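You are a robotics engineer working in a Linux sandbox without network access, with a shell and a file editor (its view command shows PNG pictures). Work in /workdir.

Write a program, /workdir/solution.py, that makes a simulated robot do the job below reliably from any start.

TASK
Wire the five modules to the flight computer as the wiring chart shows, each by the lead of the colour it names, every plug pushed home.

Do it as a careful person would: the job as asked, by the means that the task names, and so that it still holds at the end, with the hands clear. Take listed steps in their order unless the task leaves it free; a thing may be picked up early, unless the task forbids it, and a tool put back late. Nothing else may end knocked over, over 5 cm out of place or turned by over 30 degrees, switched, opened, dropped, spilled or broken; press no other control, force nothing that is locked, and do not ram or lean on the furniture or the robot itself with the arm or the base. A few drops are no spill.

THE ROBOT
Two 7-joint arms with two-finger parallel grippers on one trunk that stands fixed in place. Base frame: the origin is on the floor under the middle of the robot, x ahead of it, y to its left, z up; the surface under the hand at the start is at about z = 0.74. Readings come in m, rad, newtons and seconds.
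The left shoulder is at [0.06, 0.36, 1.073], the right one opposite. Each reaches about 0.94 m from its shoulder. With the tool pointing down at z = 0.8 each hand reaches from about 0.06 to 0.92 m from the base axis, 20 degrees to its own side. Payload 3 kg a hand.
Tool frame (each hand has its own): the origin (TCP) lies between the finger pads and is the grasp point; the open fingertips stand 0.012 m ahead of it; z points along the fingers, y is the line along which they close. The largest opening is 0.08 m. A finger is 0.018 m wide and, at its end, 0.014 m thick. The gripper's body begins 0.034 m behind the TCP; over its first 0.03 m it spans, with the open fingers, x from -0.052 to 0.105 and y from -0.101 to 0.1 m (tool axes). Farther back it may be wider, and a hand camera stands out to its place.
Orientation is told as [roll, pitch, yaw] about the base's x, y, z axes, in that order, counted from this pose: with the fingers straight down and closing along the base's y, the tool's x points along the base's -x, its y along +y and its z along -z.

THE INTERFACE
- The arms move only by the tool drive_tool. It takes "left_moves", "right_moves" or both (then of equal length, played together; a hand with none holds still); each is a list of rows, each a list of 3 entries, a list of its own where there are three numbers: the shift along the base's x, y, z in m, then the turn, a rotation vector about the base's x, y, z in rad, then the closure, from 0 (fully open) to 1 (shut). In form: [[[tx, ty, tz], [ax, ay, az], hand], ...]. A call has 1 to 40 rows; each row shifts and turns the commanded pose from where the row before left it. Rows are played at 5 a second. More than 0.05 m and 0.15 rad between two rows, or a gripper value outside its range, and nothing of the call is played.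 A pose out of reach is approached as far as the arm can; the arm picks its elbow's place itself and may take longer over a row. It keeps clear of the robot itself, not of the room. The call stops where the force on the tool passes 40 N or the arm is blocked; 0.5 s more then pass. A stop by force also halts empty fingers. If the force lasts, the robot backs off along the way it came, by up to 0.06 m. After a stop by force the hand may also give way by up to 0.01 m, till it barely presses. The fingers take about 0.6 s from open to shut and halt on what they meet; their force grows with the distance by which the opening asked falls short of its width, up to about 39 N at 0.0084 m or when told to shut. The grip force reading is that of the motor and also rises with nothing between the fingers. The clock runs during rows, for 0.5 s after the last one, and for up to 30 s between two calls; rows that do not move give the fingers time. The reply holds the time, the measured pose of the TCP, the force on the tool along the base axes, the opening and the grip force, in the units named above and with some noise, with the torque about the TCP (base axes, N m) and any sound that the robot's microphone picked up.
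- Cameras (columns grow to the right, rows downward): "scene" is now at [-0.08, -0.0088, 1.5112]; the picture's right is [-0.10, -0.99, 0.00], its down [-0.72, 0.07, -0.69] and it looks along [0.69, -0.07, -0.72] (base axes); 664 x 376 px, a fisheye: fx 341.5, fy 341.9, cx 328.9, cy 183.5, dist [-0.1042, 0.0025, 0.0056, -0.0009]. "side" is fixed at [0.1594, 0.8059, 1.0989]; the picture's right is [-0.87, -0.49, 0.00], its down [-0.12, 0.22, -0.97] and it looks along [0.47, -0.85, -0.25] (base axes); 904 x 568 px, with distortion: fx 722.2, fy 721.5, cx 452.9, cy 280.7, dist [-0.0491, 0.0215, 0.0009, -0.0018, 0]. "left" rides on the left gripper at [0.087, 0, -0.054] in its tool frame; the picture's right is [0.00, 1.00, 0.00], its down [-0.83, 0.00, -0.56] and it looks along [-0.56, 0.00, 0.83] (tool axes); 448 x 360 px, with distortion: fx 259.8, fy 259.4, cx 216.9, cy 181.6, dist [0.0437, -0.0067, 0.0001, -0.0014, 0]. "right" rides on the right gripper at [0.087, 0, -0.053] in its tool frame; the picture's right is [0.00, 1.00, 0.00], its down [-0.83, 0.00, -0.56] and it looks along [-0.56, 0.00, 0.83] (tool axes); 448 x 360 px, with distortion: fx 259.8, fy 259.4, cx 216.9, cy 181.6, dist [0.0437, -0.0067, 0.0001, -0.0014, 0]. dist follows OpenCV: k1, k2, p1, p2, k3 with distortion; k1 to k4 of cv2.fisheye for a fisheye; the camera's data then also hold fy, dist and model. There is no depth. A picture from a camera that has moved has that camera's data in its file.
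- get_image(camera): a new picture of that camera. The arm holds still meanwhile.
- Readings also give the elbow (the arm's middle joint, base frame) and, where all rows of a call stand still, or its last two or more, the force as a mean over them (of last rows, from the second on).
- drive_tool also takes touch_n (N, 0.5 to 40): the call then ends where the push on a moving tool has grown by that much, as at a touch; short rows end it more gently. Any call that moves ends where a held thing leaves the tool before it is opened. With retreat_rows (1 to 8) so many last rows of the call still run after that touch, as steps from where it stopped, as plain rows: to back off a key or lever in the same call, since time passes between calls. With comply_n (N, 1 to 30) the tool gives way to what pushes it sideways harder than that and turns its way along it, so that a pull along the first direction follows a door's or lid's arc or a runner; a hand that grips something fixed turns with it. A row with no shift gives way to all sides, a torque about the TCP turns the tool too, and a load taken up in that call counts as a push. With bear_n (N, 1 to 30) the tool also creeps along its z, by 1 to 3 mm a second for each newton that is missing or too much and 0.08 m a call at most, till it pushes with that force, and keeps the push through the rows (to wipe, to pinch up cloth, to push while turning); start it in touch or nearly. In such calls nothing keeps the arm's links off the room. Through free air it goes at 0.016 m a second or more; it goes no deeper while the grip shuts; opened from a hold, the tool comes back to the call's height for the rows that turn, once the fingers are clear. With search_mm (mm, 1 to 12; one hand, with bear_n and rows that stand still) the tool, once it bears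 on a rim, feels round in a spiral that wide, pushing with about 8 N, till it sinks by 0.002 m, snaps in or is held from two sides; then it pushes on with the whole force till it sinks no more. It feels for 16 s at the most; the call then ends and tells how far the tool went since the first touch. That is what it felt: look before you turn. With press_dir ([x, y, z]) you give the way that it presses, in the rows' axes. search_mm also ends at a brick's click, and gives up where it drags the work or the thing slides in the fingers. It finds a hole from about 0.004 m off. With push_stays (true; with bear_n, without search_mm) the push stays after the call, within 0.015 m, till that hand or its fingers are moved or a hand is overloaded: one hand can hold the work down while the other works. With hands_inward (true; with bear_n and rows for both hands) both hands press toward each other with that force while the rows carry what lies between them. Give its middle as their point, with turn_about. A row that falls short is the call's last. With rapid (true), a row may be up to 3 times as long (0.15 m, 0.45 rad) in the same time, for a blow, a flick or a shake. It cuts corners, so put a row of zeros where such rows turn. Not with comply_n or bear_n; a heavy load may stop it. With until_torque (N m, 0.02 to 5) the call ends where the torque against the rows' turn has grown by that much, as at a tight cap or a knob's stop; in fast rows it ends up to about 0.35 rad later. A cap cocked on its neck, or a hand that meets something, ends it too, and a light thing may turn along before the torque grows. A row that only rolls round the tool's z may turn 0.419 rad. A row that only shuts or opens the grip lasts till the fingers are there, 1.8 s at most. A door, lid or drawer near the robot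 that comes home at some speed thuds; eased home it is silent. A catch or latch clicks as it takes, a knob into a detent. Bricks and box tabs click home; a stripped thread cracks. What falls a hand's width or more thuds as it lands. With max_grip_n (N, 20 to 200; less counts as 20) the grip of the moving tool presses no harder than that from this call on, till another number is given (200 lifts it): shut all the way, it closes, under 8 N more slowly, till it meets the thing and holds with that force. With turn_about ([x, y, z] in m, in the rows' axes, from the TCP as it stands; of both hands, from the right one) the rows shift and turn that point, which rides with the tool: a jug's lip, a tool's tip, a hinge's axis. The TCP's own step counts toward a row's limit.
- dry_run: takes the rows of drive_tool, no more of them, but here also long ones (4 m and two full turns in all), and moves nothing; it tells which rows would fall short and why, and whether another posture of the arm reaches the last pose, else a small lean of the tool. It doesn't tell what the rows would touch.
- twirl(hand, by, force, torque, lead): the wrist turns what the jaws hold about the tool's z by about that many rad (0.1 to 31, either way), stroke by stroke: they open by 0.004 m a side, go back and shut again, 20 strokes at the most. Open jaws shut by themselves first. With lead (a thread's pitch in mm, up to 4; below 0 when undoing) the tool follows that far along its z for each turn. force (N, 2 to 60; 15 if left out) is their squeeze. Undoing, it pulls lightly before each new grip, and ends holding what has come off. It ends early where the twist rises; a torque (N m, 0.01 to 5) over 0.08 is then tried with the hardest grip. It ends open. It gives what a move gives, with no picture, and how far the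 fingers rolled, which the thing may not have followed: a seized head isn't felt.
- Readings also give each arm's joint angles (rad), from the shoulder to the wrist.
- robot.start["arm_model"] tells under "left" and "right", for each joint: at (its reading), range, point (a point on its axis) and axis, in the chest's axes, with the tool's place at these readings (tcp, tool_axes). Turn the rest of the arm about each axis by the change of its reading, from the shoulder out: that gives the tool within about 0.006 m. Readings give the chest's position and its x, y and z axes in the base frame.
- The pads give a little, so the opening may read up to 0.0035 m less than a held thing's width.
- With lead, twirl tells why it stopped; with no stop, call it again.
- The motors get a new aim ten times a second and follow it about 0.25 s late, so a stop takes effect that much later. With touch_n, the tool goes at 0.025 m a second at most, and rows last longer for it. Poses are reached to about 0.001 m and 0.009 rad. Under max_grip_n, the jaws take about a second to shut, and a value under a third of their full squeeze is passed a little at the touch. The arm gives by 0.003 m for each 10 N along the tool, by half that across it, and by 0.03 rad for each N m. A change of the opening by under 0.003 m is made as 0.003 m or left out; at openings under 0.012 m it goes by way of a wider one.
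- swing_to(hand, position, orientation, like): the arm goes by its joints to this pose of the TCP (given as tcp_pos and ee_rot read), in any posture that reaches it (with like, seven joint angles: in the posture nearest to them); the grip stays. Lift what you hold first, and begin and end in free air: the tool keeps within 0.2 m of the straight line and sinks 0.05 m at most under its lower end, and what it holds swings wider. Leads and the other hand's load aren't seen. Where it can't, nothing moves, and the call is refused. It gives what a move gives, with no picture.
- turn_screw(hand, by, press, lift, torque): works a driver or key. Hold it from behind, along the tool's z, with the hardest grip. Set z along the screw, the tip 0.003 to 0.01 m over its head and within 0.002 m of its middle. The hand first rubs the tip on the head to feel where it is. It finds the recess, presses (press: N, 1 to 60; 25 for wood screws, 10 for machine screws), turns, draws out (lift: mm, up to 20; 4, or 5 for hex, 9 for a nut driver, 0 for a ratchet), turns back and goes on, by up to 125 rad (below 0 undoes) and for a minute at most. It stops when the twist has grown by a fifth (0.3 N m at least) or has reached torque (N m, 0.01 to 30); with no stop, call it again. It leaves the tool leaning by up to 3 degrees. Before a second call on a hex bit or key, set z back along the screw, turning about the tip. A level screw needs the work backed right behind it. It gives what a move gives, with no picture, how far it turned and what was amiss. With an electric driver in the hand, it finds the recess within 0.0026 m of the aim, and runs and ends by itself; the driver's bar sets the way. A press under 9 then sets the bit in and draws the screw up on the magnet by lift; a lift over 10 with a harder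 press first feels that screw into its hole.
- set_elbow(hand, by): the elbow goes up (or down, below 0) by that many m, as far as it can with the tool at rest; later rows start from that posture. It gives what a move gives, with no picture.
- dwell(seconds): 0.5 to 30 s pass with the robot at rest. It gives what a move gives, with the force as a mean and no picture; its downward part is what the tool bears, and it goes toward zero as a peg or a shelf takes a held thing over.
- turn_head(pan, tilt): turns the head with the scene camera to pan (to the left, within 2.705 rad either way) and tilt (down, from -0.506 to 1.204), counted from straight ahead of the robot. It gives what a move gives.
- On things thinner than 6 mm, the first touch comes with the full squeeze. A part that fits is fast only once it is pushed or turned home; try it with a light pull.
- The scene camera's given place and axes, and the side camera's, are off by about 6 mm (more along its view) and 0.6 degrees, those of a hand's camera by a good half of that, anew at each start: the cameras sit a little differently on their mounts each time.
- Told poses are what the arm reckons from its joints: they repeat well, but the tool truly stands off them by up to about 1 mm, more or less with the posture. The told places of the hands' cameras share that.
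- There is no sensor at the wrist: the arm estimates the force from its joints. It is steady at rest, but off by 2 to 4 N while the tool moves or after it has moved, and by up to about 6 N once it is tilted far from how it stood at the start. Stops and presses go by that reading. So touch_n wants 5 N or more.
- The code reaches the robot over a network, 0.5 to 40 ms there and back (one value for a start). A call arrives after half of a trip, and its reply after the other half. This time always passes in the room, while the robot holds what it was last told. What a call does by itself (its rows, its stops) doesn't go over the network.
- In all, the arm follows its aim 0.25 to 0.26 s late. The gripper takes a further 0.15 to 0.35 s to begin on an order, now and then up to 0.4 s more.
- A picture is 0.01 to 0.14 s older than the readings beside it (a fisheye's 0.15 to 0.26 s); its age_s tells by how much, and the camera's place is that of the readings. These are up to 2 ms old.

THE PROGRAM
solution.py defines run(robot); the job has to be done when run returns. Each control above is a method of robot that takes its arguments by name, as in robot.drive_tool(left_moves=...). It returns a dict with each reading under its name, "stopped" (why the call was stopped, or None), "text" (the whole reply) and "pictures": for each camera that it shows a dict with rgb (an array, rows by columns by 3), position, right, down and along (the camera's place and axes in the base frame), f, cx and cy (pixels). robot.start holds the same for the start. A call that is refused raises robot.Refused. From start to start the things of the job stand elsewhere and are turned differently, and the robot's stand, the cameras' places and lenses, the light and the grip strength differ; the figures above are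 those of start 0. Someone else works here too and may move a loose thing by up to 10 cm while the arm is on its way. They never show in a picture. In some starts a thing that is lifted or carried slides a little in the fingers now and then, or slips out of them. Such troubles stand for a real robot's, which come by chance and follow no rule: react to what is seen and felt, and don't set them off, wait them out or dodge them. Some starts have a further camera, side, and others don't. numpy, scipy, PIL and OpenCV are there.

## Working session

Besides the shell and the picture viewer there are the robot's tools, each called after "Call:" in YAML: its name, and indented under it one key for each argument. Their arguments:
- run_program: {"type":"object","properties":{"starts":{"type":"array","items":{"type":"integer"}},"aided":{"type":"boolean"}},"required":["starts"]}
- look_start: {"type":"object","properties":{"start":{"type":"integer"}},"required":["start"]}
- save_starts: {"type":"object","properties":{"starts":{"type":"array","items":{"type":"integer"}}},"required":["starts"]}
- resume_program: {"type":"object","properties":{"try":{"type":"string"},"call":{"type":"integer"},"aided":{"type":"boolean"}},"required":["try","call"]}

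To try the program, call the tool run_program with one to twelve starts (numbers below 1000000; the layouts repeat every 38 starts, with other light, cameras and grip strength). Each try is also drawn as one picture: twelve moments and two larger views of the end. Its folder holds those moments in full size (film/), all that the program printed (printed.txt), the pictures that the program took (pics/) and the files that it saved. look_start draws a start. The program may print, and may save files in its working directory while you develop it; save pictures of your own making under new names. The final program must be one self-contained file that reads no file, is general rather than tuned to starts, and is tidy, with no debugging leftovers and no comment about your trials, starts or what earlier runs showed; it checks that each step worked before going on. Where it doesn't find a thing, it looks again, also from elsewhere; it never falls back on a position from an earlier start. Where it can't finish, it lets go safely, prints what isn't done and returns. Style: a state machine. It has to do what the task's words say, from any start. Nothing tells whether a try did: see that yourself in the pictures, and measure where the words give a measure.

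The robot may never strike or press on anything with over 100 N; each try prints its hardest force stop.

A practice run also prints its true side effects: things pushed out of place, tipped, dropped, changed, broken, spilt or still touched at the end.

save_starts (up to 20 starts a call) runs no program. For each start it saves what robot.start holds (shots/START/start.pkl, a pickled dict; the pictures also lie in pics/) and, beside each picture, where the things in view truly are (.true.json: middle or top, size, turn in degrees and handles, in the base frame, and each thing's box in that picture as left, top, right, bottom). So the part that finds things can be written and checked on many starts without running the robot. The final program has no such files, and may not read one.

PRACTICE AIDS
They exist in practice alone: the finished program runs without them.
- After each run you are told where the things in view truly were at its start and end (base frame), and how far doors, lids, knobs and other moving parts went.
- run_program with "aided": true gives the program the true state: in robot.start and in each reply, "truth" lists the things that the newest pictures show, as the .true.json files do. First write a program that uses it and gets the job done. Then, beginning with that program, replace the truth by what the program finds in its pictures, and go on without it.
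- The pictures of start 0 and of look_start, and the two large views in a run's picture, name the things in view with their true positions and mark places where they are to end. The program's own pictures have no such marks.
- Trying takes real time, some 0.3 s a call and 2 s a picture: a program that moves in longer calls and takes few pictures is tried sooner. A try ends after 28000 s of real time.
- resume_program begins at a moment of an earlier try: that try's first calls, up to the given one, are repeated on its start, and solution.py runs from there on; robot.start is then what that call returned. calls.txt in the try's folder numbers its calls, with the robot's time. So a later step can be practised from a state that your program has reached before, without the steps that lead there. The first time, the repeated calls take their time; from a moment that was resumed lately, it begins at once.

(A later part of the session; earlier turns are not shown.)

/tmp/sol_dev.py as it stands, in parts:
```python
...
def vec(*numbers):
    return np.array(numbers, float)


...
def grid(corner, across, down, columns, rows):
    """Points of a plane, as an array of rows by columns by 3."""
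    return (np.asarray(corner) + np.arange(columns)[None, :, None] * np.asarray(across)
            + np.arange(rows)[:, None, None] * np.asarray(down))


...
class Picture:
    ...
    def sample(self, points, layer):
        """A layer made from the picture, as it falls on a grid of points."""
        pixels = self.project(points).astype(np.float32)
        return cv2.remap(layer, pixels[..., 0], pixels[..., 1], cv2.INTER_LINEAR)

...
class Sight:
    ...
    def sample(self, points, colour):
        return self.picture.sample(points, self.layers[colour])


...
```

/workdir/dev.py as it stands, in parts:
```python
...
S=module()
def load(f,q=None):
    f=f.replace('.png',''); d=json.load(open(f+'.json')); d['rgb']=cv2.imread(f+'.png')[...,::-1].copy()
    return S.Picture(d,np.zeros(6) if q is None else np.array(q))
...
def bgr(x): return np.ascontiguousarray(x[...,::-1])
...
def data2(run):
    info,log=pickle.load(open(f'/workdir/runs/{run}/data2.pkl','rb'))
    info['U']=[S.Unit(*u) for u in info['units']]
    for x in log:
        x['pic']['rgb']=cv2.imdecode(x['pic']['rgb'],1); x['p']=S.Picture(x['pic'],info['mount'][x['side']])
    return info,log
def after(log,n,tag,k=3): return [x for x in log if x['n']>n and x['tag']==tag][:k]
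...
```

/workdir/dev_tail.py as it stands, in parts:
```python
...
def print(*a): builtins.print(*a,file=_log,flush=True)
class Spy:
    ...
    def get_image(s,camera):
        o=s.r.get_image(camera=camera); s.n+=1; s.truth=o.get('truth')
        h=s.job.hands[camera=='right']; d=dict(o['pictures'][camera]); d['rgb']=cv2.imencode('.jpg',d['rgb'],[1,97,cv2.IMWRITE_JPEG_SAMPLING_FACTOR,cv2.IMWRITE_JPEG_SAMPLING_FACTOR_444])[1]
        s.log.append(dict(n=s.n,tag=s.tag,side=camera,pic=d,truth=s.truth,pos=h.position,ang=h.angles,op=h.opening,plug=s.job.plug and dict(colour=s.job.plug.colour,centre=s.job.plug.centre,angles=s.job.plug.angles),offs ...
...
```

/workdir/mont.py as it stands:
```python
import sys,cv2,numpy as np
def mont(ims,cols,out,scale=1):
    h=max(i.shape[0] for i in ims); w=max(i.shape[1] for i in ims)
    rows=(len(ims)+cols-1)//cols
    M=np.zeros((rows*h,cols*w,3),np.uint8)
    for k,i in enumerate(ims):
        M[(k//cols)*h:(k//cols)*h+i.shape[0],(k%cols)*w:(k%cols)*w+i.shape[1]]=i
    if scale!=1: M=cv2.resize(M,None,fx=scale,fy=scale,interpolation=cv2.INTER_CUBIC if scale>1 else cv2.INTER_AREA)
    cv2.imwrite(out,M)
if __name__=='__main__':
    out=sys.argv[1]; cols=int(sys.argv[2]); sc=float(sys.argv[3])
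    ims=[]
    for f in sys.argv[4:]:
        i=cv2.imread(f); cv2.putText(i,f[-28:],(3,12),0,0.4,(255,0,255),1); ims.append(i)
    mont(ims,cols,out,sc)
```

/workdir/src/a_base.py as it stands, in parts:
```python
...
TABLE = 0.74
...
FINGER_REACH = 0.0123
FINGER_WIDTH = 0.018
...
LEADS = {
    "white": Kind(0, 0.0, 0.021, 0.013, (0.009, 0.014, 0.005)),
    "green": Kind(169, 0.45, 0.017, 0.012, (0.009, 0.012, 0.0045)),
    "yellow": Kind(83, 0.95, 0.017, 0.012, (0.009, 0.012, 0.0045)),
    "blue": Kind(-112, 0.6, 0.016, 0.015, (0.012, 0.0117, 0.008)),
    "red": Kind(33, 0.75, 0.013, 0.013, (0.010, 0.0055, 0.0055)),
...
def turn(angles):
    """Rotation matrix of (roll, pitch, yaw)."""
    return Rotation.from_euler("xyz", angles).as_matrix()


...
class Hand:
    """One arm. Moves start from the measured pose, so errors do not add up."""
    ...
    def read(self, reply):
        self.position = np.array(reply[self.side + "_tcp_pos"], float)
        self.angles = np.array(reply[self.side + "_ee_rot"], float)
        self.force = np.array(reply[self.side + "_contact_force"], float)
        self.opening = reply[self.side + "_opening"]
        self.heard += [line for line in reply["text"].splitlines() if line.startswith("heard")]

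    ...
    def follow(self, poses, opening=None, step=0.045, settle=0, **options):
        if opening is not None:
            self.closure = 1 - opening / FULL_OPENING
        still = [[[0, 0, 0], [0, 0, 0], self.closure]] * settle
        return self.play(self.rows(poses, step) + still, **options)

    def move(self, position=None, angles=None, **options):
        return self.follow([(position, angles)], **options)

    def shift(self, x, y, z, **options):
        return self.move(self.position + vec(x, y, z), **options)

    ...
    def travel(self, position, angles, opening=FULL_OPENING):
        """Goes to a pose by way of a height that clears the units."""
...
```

View /workdir/v/pops.png

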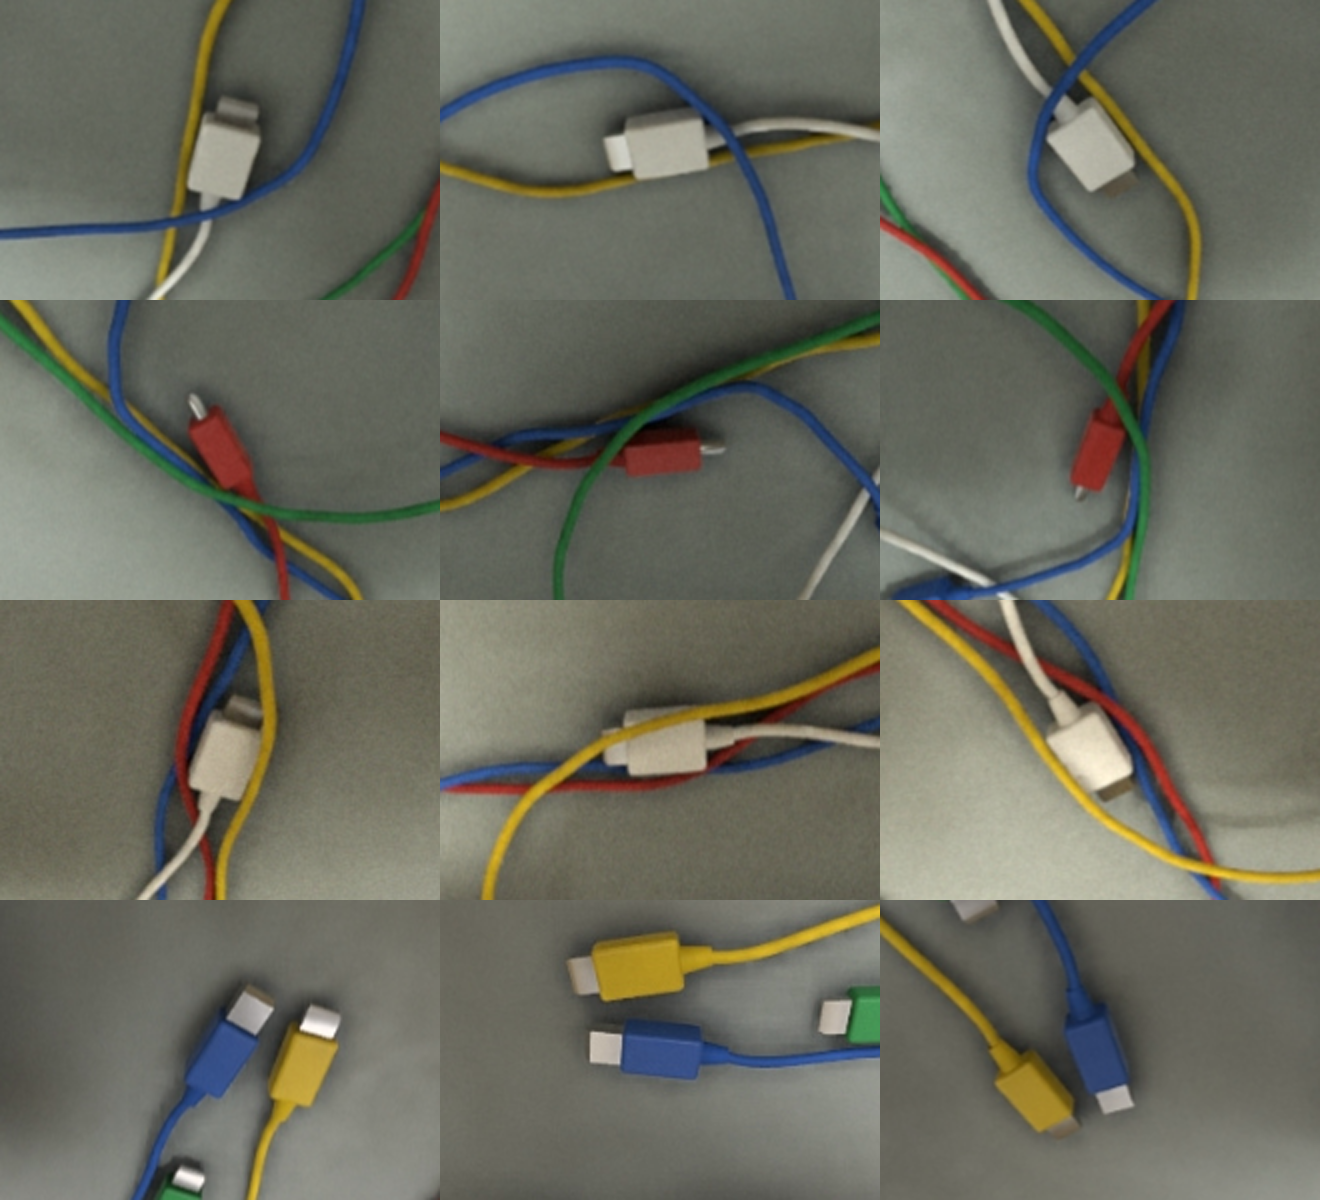

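```bash
cd /workdir && grep -n -A3 -B3 pop runs/020_start20/log.txt | cut -c1-200; python3 - <<E
from dev import *
def topview(info,xs,step=.001):
    face=info['U'][0].face
    pts=S.grid(S.vec(face[0]+.03,face[1]+.5,S.TABLE+.005),(0,-step,0),(-step,0,0),int(1/step),int(.34/step))
    W=[x['p'].sample(pts,x['p'].clear)/np.linalg.norm(pts-x['p'].place,axis=2)**30 for x in xs]
    k=np.argmax(W,0); I=np.array([x['p'].sample(pts,bgr(x['p'].rgb)) for x in xs])
    return np.take_along_axis(I,k[None,...,None],0)[0]
info,log=data2('020_start20')
ims=[topview(info,after(log,n,'look_over')) for n in (295,316,595,615)]
cv2.imwrite('v/pops2.png',np.vstack(ims))
E
cat >> dev.py <<E
def topview(info,xs,step=.001):
    face=info['U'][0].face
    pts=S.grid(S.vec(face[0]+.03,face[1]+.55,S.TABLE+.005),(0,-step,0),(-step,0,0),int(1.1/step),int(.34/step))
    W=[x['p'].sample(pts,x['p'].clear)/np.linalg.norm(pts-x['p'].place,axis=2)**30 for x in xs]
    k=np.argmax(W,0); I=np.array([x['p'].sample(pts,bgr(x['p'].rgb)) for x in xs])
    return np.take_along_axis(I,k[None,...,None],0)[0]
E
```

```text
69-c296 look_over white -> computer D140 y27 h-75 sc0.85 [531s 637]
70-  c302 inspect l z-0.2 (-1 1 -80) sc0.98 err(-0.4 -0.5 -0.7) top0 grip(-5 0) al-2 snag0.7
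71-  c308 pick_up op-1.0
72:      c313 the force on the tool changed by as much as  ['heard: pop'] [0.5491, 0.1213, 0.7898] [1.4, -1.6, -0.9] 0.02
73-  c312 bring_near  true(-51.8 -95.1 -31.5) tilt0
74-bring_near: the plug was held back or slipped out
75-  c313 recover 
--
164-  c602 inspect l z0.6 (-0 1 95) sc0.70 err(-0.8 -0.8 0.1) top1 grip(10 0) al2 snag10.2
165-  c608 uncover l z0.6 (-0 1 95) sc0.70 err(-0.8 -0.8 0.1) top1 grip(10 0) al16 snag1.2
166-  c608 pick_up op-0.9
167:      c613  ['heard: pop'] [0.4467, 0.0418, 0.7692] [1.4, 0.2, -0.1] 0.0121
168-  c612 put_down 
169-c616 look_over red -> computer D182 y31 h75 sc0.74 [1122s 1314]
170-  c622 inspect l z-0.0 (-1 3 78) sc0.70 err(-0.4 -0.6 0.5) top0 grip(10 0) al2 snag0.7
```

View /workdir/v/pops2.png

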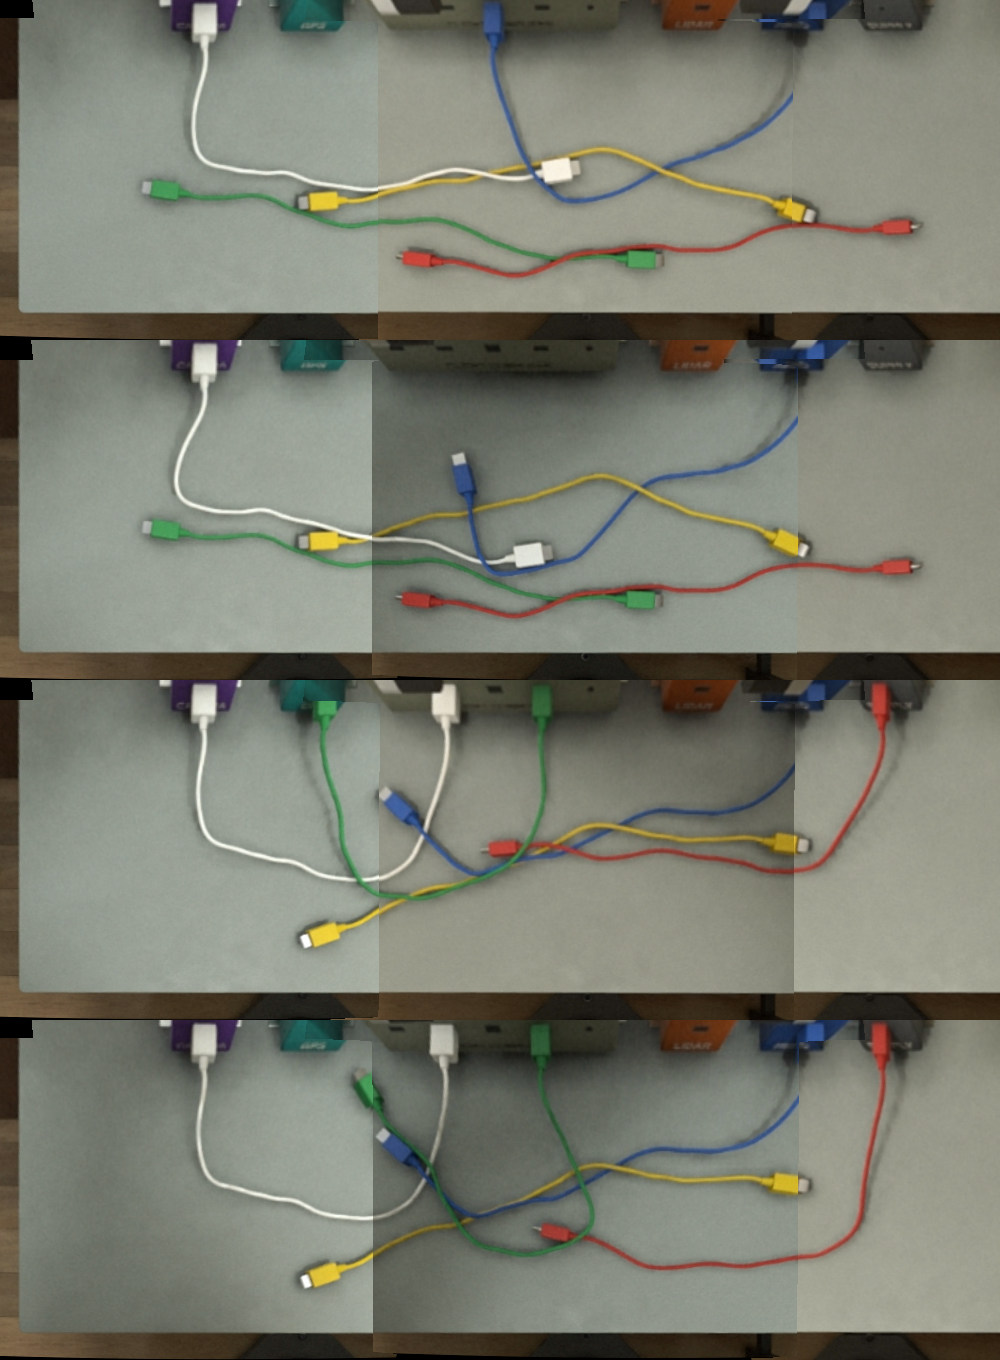

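```bash
cd /workdir && ls shots | wc -l; ls shots/0 shots/0/pics; python3 - <<E
import json,glob,numpy as np
for s in range(38):
    T={}
    for f in glob.glob(f'shots/{s}/pics/*.true.json'):
        d=json.load(open(f)); d=d if isinstance(d,list) else d.get('things',d)
        for t in d: T[(t['name'],tuple(t['centre']))]=t
    T=list(T.values())
    ch=[t for t in T if 'chart' in t['name']]
    if s==0: print([ (t['name']) for t in T]); print([t for t in T if 'lead' in t['name']][0])
    if not ch: print(s,'no chart'); continue
    face=ch[0]['centre'][0]-.174; y0=ch[0]['centre'][1]
    L=[]
    for c in 'white green yellow blue red'.split():
        P=sorted([t['centre'] for t in T if t['name']==c+' plug'],key=lambda p:-p[1])
        if P: L.append((np.mean([face-p[0] for p in P]),c[0]+' '+' '.join(f'{(face-p[0])*1e3:.0f},{(p[1]-y0)*1e3:.0f}' for p in P)))
    print(s,f'{face:.3f} {y0:.3f}',' | '.join(x for _,x in sorted(L)))
E
```

```text
38
shots/0:
pics
start.pkl

shots/0/pics:
000_left.json
000_left.png
000_left.true.json
000_right.json
000_right.png
000_right.true.json
000_scene.json
000_scene.png
000_scene.true.json
000_side.json
000_side.png
000_side.true.json
['white lead', 'white plug', 'white plug', 'green lead', 'green plug', 'green plug', 'yellow lead', 'yellow plug', 'yellow plug', 'blue lead', 'blue plug', 'blue plug', 'red lead', 'red plug', 'red plug']
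{'name': 'white lead', 'centre': [0.659, 0.143, 0.743], 'corners': [[0.62, -0.072, 0.746], [0.62, -0.072, 0.746], [0.699, 0.359, 0.746], [0.699, 0.359, 0.746]], 'top_z': 0.746, 'box': [25, 156, 270, 196]}
0 no chart
1 0.739 0.052 w 61,308 41,-172 | b 68,73 73,-412 | y 95,211 160,-264 | r 199,173 114,-295 | g 227,280 254,-200
2 0.677 0.040 w 34,344 45,-132 | r 27,215 106,-255 | y 141,256 33,-197 | b 73,114 126,-363 | g 222,324 227,-157
3 0.731 -0.090 w 76,477 26,-2 | b 47,207 71,-272 | r 10,95 159,-359 | y 91,312 164,-162 | g 238,412 215,-68
4 0.725 -0.011 b 39,133 97,-349 | w 38,443 107,-33 | y 185,243 110,-232 | g 175,433 238,-44 | r 261,153 210,-321
5 0.677 -0.010 r 29,215 101,-259 | y 116,226 41,-230 | b 70,125 135,-351 | w 69,393 137,-82 | g 128,428 205,-47
6 no chart
7 0.675 -0.015 y 130,179 27,-274 | b 126,275 65,-195 | w 94,416 102,-42 | r 165,248 200,-232 | g 182,363 226,-116
8 0.678 -0.020 w 132,397 35,-74 | b 117,111 97,-373 | y 78,231 151,-245 | g 156,303 255,-164 | r 245,227 197,-246
9 0.630 0.000 w 48,350 79,-128 | b 79,142 138,-329 | y 150,266 115,-213 | r 228,-13 78,-446 | g 202,262 216,-219
10 no chart
11 no chart
12 0.677 -0.018 b 37,87 30,-398 | w 23,277 116,-196 | y 173,189 119,-288 | r 179,64 238,-414 | g 195,315 226,-165
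13 0.625 -0.067 b 40,111 60,-373 | w 42,427 72,-53 | y 95,269 152,-207 | r 207,153 107,-317 | g 220,218 238,-263
14 0.681 0.056 y 45,273 32,-208 | b 77,197 101,-287 | w 101,319 131,-160 | r 182,99 133,-380 | g 194,236 233,-244
15 no chart
16 0.677 -0.060 b 22,179 35,-306 | w 70,312 34,-168 | y 61,177 126,-288 | g 152,273 98,-201 | r 198,225 224,-256
17 0.730 0.020 b 40,120 19,-365 | w 101,420 56,-59 | y 39,322 163,-130 | r 147,248 126,-231 | g 230,433 212,-48
18 no chart
19 0.785 -0.119 w 32,409 49,-71 | b 30,101 122,-375 | y 64,267 139,-208 | g 190,360 145,-118 | r 210,116 159,-357
20 0.629 0.022 b 6,246 115,-221 | w 93,474 36,4 | y 140,232 43,-221 | g 156,398 225,-75 | r 223,144 193,-333
21 0.627 0.022 w 55,324 66,-154 | y 19,233 121,-234 | b 138,119 41,-343 | r 167,172 216,-307 | g 194,385 231,-95
22 0.727 0.040 w 69,389 42,-80 | r 47,60 78,-419 | b 32,236 110,-243 | y 139,108 127,-373 | g 174,355 217,-124
23 0.627 -0.025 y 50,330 25,-150 | b 78,226 64,-259 | w 89,366 122,-114 | r 135,277 196,-200 | g 203,309 248,-170
24 no chart
25 0.631 0.018 b 42,269 29,-216 | w 78,431 54,-50 | r 93,73 169,-401 | y 156,176 119,-303 | g 216,361 223,-120
26 0.677 0.041 b 20,91 22,-389 | w 53,342 9,-137 | y 192,256 118,-219 | r 187,155 247,-323 | g 234,299 243,-183
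27 0.630 0.008 y 75,216 55,-265 | b 41,72 100,-401 | w 83,396 106,-85 | r 138,221 214,-254 | g 150,292 220,-184
28 no chart
29 0.682 -0.098 w 81,428 35,-51 | y 47,285 110,-192 | b 145,264 46,-210 | r 179,173 90,-299 | g 195,345 224,-135
30 no chart
31 0.629 0.020 y 39,239 48,-242 | b 156,165 70,-308 | w 114,308 116,-157 | r 199,200 137,-278 | g 228,292 216,-189
32 no chart
33 0.629 0.048 w 92,423 49,-56 | b 46,110 123,-368 | y 155,218 99,-260 | r 173,109 202,-371 | g 201,379 213,-102
34 0.731 0.045 b 32,108 87,-372 | y 45,242 121,-234 | w 98,330 116,-150 | r 132,184 137,-298 | g 214,446 239,-34
35 no chart
36 no chart
37 0.735 0.000 b 18,233 89,-244 | r 34,63 129,-404 | y 33,261 154,-193 | w 88,487 106,6 | g 168,364 178,-117
```

```bash
cd /workdir && python3 - <<E
from dev import *
ims=[]
for run in '020_start2 020_start3 020_start11 020_start13 020_start15 020_start16 020_start20 020_start26'.split():
    info,log=data2(run)
    im=topview(info,after(log,0,'look_over'))[:,:1050]
    im=cv2.resize(im,None,fx=.85,fy=.85,interpolation=cv2.INTER_AREA); cv2.putText(im,run,(5,280),0,.5,(255,0,255),1); ims.append(im)
mont(ims,2,'v/init.png')
E
```

```text
(no output)
```

View /workdir/v/init.png

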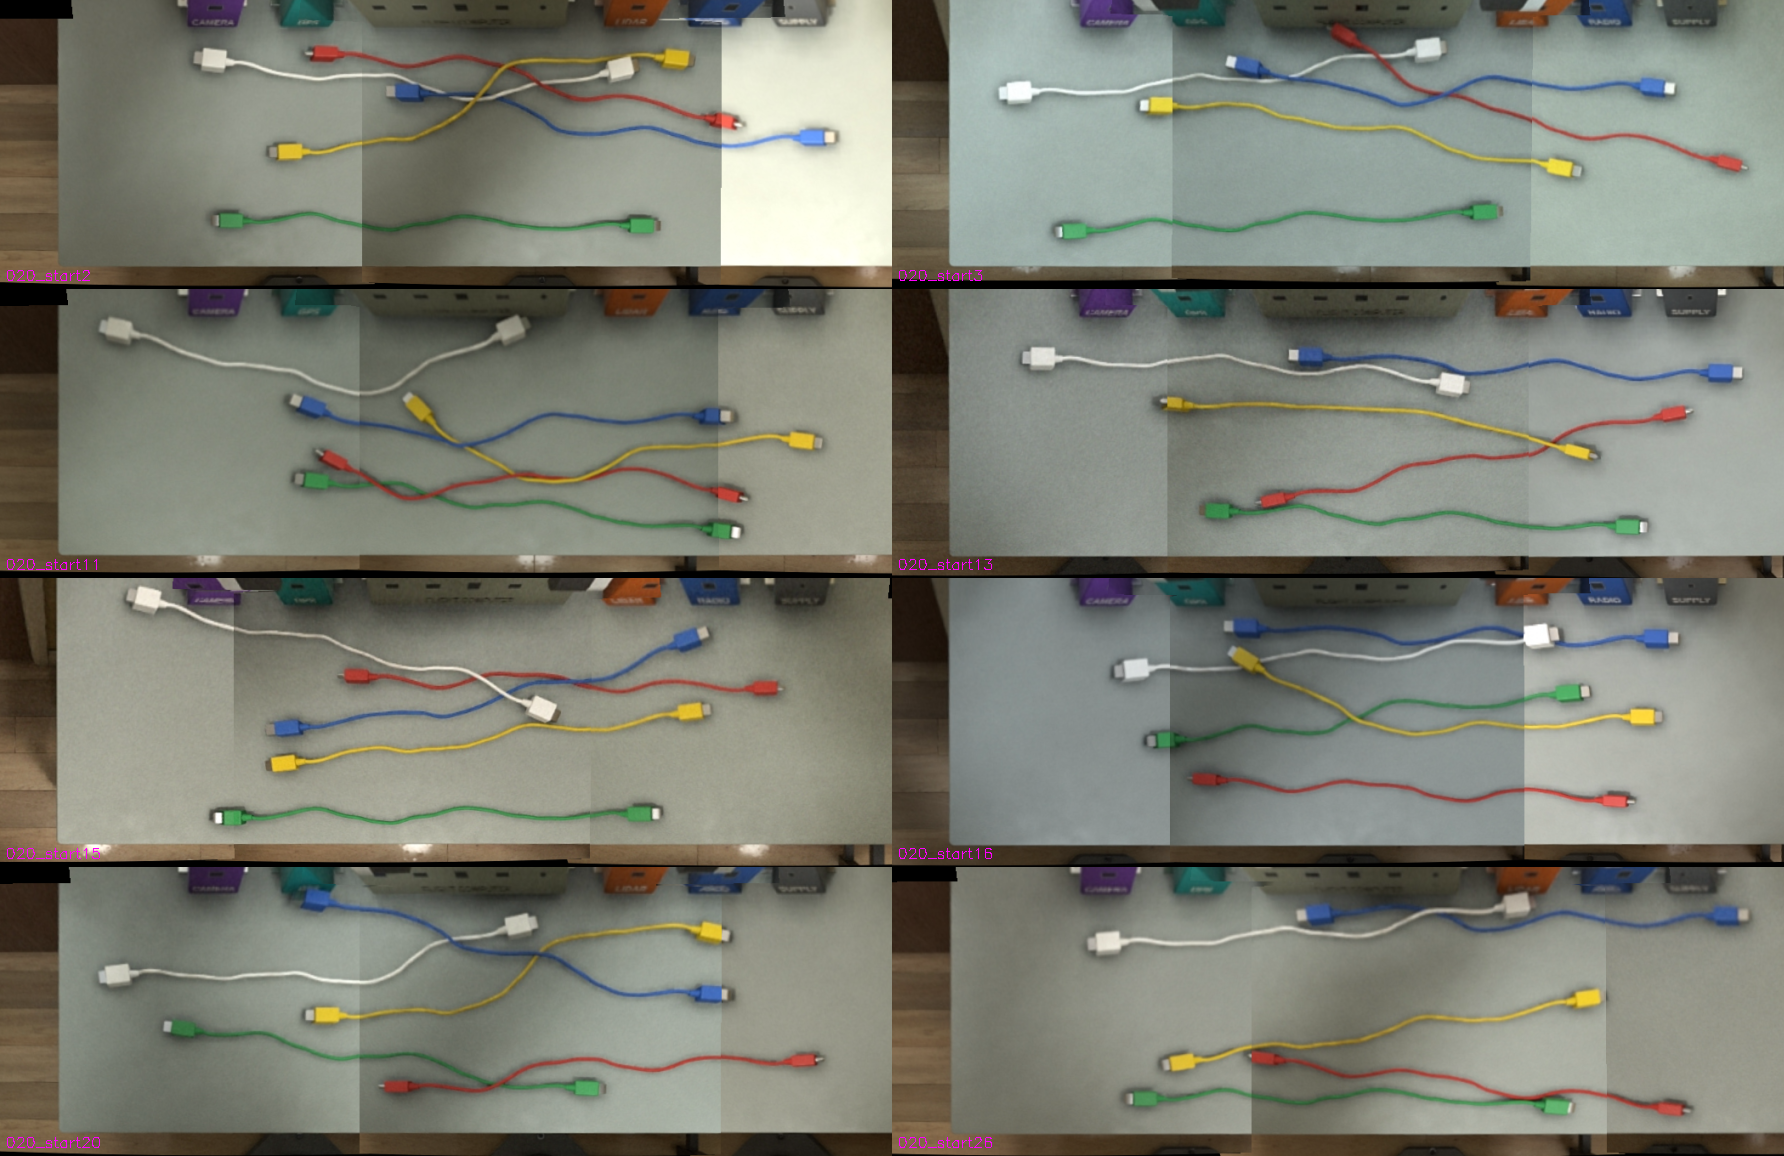

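```bash
cd /workdir
cat src/a_base.py > solution.py; cat >> solution.py <<'E'

def run(robot):
    h=Hand(robot,'left'); r=Hand(robot,'right'); home=robot.start['left_joint angles']
    r.travel(vec(.45,-.42,1.0),(0,0,0))
    def J(tag):
        o=robot.dwell(seconds=.5); h.read(o); print(tag,np.round(h.position,3),np.round(h.angles,2),np.round(o['left_joint angles'],2))
    rest=(vec(.485,.42,1.005),vec(0,.25,0))
    h.travel(*rest); J('rest')
    for p in (vec(.5,.05,.8),):
        az=np.arctan2(p[1]-.36,p[0]-.06)
        for tw in (1.9,2.1,2.3,2.5):
            h.travel(p,(0,0,az+tw)); J(f'tw{tw}')
            h.travel(*rest); J('rest')
    t=robot.dwell(seconds=.5)['time_s']
    o=robot.swing_to(hand='left',position=rest[0].tolist(),orientation=rest[1].tolist(),like=home); print(o['time_s']-t,o['text'][:200]); J('swung')
    def plugs():
        h.travel(vec(.45,.1,1.0),(0,.25,0)); T=robot.get_image(camera='scene')['truth']
        P=sorted([t for t in T if t['name']=='yellow plug'],key=lambda t:-t['centre'][1]); L=[t for t in T if t['name']=='yellow lead'][0]
        print([(t['centre'],t['foot_top_z']) for t in P]); c=np.array(P[0]['centre'])
        e=min(np.array(L['corners']),key=lambda e:np.linalg.norm(e-c)); return c,np.arctan2(*(c-e)[1::-1]),P[0]['foot_top_z'][1]>TABLE+.015
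    for lever,sg in ((.013,1),(.013,-1),(.014,1),(.014,-1)):
        c,hd,side=plugs()
        if not side: break
        yaw=hd%np.pi-np.pi/2; way=turn((0,0,yaw))[:,0]*sg; width=.012
        start=c-way*(width/2+FINGER_WIDTH/2+.002); start[2]=TABLE+FINGER_REACH+lever
        h.travel(start+vec(0,0,.03),(0,0,yaw),0.0); h.move(start,step=.005,touch_n=6)
        arc=np.linspace(0,1.3,13)-np.arctan2(width,lever)
        path=np.hypot(width,lever)*(np.outer(np.sin(arc),way)+np.outer(np.cos(np.minimum(arc,0)),(0,0,1.4)))
        h.follow([(start+.002*way+point,None) for point in path-path[0]]); h.shift(0,0,.04); print('tipped',lever,sg)
    plugs()
E
python3 - <<E
from dev import *
for run in '020_start15 020_start13 020_start16'.split():
    info,log=data2(run); T={}
    for x in log[-12:]:
        for t in x['truth'] or []:
            if 'plug' in t['name']: T[t['name'][0],round(t['centre'][1],2)]=(t['yaw'],t['centre'][2])
    print(run,T)
import json
n=0
for s in range(38):
    T={}
    for f in glob.glob(f'shots/{s}/pics/*.true.json'):
        d=json.load(open(f)); d=d if isinstance(d,list) else d.get('things',d)
        for t in d:
            if 'plug' in t['name']: T[(t['name'],tuple(t['centre']))]=t
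    for t in T.values():
        k=S.LEADS[t['name'].split()[0]]; e=t['foot_top_z'][1]-S.TABLE-k.height
        if e>.0025: print(s,t['name'],round(e*1e3),t.get('tilt'),end='; ')
E
```

```text
020_start15 {('w', 0.23): (-90.0, 0.774), ('w', -0.02): (-90.0, 0.774), ('g', 0.12): (-90.0, 0.775), ('g', -0.11): (-90.0, 0.774), ('y', 0.02): (-89.0, 0.774), ('y', -0.28): (-82.0, 0.746), ('b', -0.06): (-90.0, 0.774), ('b', -0.39): (-158.0, 0.748), ('r', -0.15): (-87.0, 0.774), ('r', -0.45): (-92.0, 0.774), ('b', -0.35): (-90.0, 0.774), ('b', -0.07): (-90.0, 0.774)}
020_start13 {('w', 0.28): (-90.0, 0.774), ('w', 0.03): (-89.0, 0.774), ('g', 0.17): (-90.0, 0.774), ('g', -0.06): (-89.0, 0.774), ('y', 0.17): (-5.0, 0.746), ('y', -0.2): (-91.0, 0.774), ('b', 0.08): (17.0, 0.751), ('b', -0.3): (-90.0, 0.774), ('r', -0.1): (-90.0, 0.774), ('r', -0.41): (-90.0, 0.774)}
020_start16 {('w', 0.28): (-89.0, 0.774), ('w', 0.03): (-89.0, 0.774), ('g', 0.15): (-98.0, 0.746), ('g', -0.06): (-90.0, 0.774), ('y', 0.12): (7.0, 0.746), ('y', -0.35): (-168.0, 0.746), ('b', 0.07): (74.0, 0.755), ('b', -0.32): (162.0, 0.747), ('r', 0.16): (-13.0, 0.746), ('r', -0.32): (177.0, 0.746), ('y', 0.07): (-90.0, 0.775), ('y', -0.34): (-169.0, 0.746), ('y', -0.33): (-172.0, 0.746), ('b', 0.08): (63.0, 0.754), ('b', -0.01): (-89.0, 0.779), ('b', -0.24): (161.0, 0.747)}
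7 white plug 3 86; 8 yellow plug 4 90; 13 yellow plug 5 90; 13 yellow plug 5 90; 16 white plug 6 93; 16 yellow plug 4 89; 26 green plug 3 90; 28 blue plug 6 92; 29 yellow plug 5 88; 34 white plug 7 92; 36 green plug 3 86; 
```

Call:
run_program:
  starts: [13]
  aided: true

```text
start 13: the program ran to its end; ended at 69 s after 37 calls; force stops 0; side effects: none; picture: runs/024_start13/film.png
truly, at the start (base frame, m): white lead middle [0.576, 0.119, 0.743]; white plug middle [0.583, 0.36, 0.746], turned -1.0 degrees; white plug middle [0.553, -0.12, 0.746], turned 169.0 degrees; green lead middle [0.396, -0.089, 0.743]; green plug middle [0.405, 0.151, 0.746], turned -2.0 degrees; green plug middle [0.387, -0.33, 0.746], turned 178.0 degrees; yellow lead middle [0.516, -0.038, 0.747]; yellow plug middle [0.53, 0.202, 0.748], turned -74.0 degrees; yellow plug middle [0.473, -0.274, 0.748], turned 34.0 degrees; blue lead middle [0.575, -0.198, 0.743]; blue plug middle [0.585, 0.044, 0.747], turned -1.0 degrees; blue plug middle [0.565, -0.44, 0.747], turned 178.0 degrees; red lead middle [0.468, -0.149, 0.743]; red plug middle [0.418, 0.086, 0.746], turned 12.0 degrees; red plug middle [0.518, -0.384, 0.746], turned -170.0 degrees; wiring chart middle [0.799, -0.067, 0.885], turned -89.0 degrees
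truly, at the end (base frame, m): white lead middle [0.576, 0.119, 0.743]; white plug middle [0.583, 0.36, 0.746], turned -1.0 degrees; white plug middle [0.553, -0.12, 0.746], turned 169.0 degrees; green lead middle [0.396, -0.089, 0.743]; green plug middle [0.405, 0.151, 0.746], turned -2.0 degrees; green plug middle [0.387, -0.33, 0.746], turned 178.0 degrees; yellow lead middle [0.524, -0.039, 0.743]; yellow plug middle [0.545, 0.201, 0.746], turned -3.0 degrees; yellow plug middle [0.48, -0.275, 0.746], turned 164.0 degrees; blue lead middle [0.575, -0.198, 0.743]; blue plug middle [0.585, 0.044, 0.747], turned -1.0 degrees; blue plug middle [0.565, -0.44, 0.747], turned 178.0 degrees; red lead middle [0.468, -0.149, 0.743]; red plug middle [0.418, 0.086, 0.746], turned 12.0 degrees; red plug middle [0.518, -0.384, 0.746], turned -170.0 degrees; wiring chart middle [0.799, -0.067, 0.885], turned -89.0 degrees
rest [0.485 0.42  1.005] [ 0.    0.25 -0.  ] [ 0.   -0.13 -0.12  2.36 -0.05  1.16 -0.1 ]
tw1.9 [0.5  0.05 0.8 ] [-0.   -0.    1.29] [ 0.56  0.46  0.05  2.25 -0.06  0.43  1.94]
rest [0.485 0.42  1.006] [0.   0.25 0.  ] [ 0.14 -0.14 -0.27  2.36 -0.07  1.17 -0.08]
tw2.1 [0.5   0.05  0.799] [ 0.   -0.    1.49] [ 0.84  0.47 -0.21  2.24  0.21  0.45  1.96]
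rest [0.485 0.421 1.005] [-0.    0.25  0.  ] [ 0.47 -0.16 -0.59  2.36 -0.12  1.17 -0.04]
tw2.3 [0.5  0.05 0.8 ] [ 0.   -0.    1.69] [ 1.15  0.52 -0.49  2.22  0.51  0.5   1.95]
rest [0.484 0.419 1.004] [ 0.    0.25 -0.  ] [ 0.94 -0.27 -1.04  2.36 -0.26  1.19  0.08]
tw2.5 [0.499 0.05  0.8  ] [0.   0.   1.89] [ 1.44  0.65 -0.77  2.2   0.83  0.61  1.94]
rest [0.485 0.42  1.004] [-0.    0.25 -0.  ] [ 1.27 -0.56 -1.3   2.33 -0.54  1.3   0.31]
2.6000000000000014 time_s: 52.7
left_tcp_pos: [0.485, 0.4199, 1.0053]
left_ee_rot: [0.0, 0.246, -0.002]
left_contact_force: [1.2, -2.3, 1.7]
left_torque: [0.17, 0.11, 0.08]
left_opening: 0.0801
left_grasp_force: 0.0
lef
swung [0.485 0.42  1.005] [0.   0.25 0.  ] [ 0.13 -0.14 -0.25  2.36 -0.07  1.16 -0.08]
[([0.53, 0.202, 0.748], [0.74, 0.757]), ([0.473, -0.274, 0.748], [0.74, 0.757])]
tipped 0.013 1
[([0.545, 0.201, 0.746], [0.74, 0.752]), ([0.48, -0.275, 0.746], [0.74, 0.752])]
[([0.545, 0.201, 0.746], [0.74, 0.752]), ([0.48, -0.275, 0.746], [0.74, 0.752])]
```

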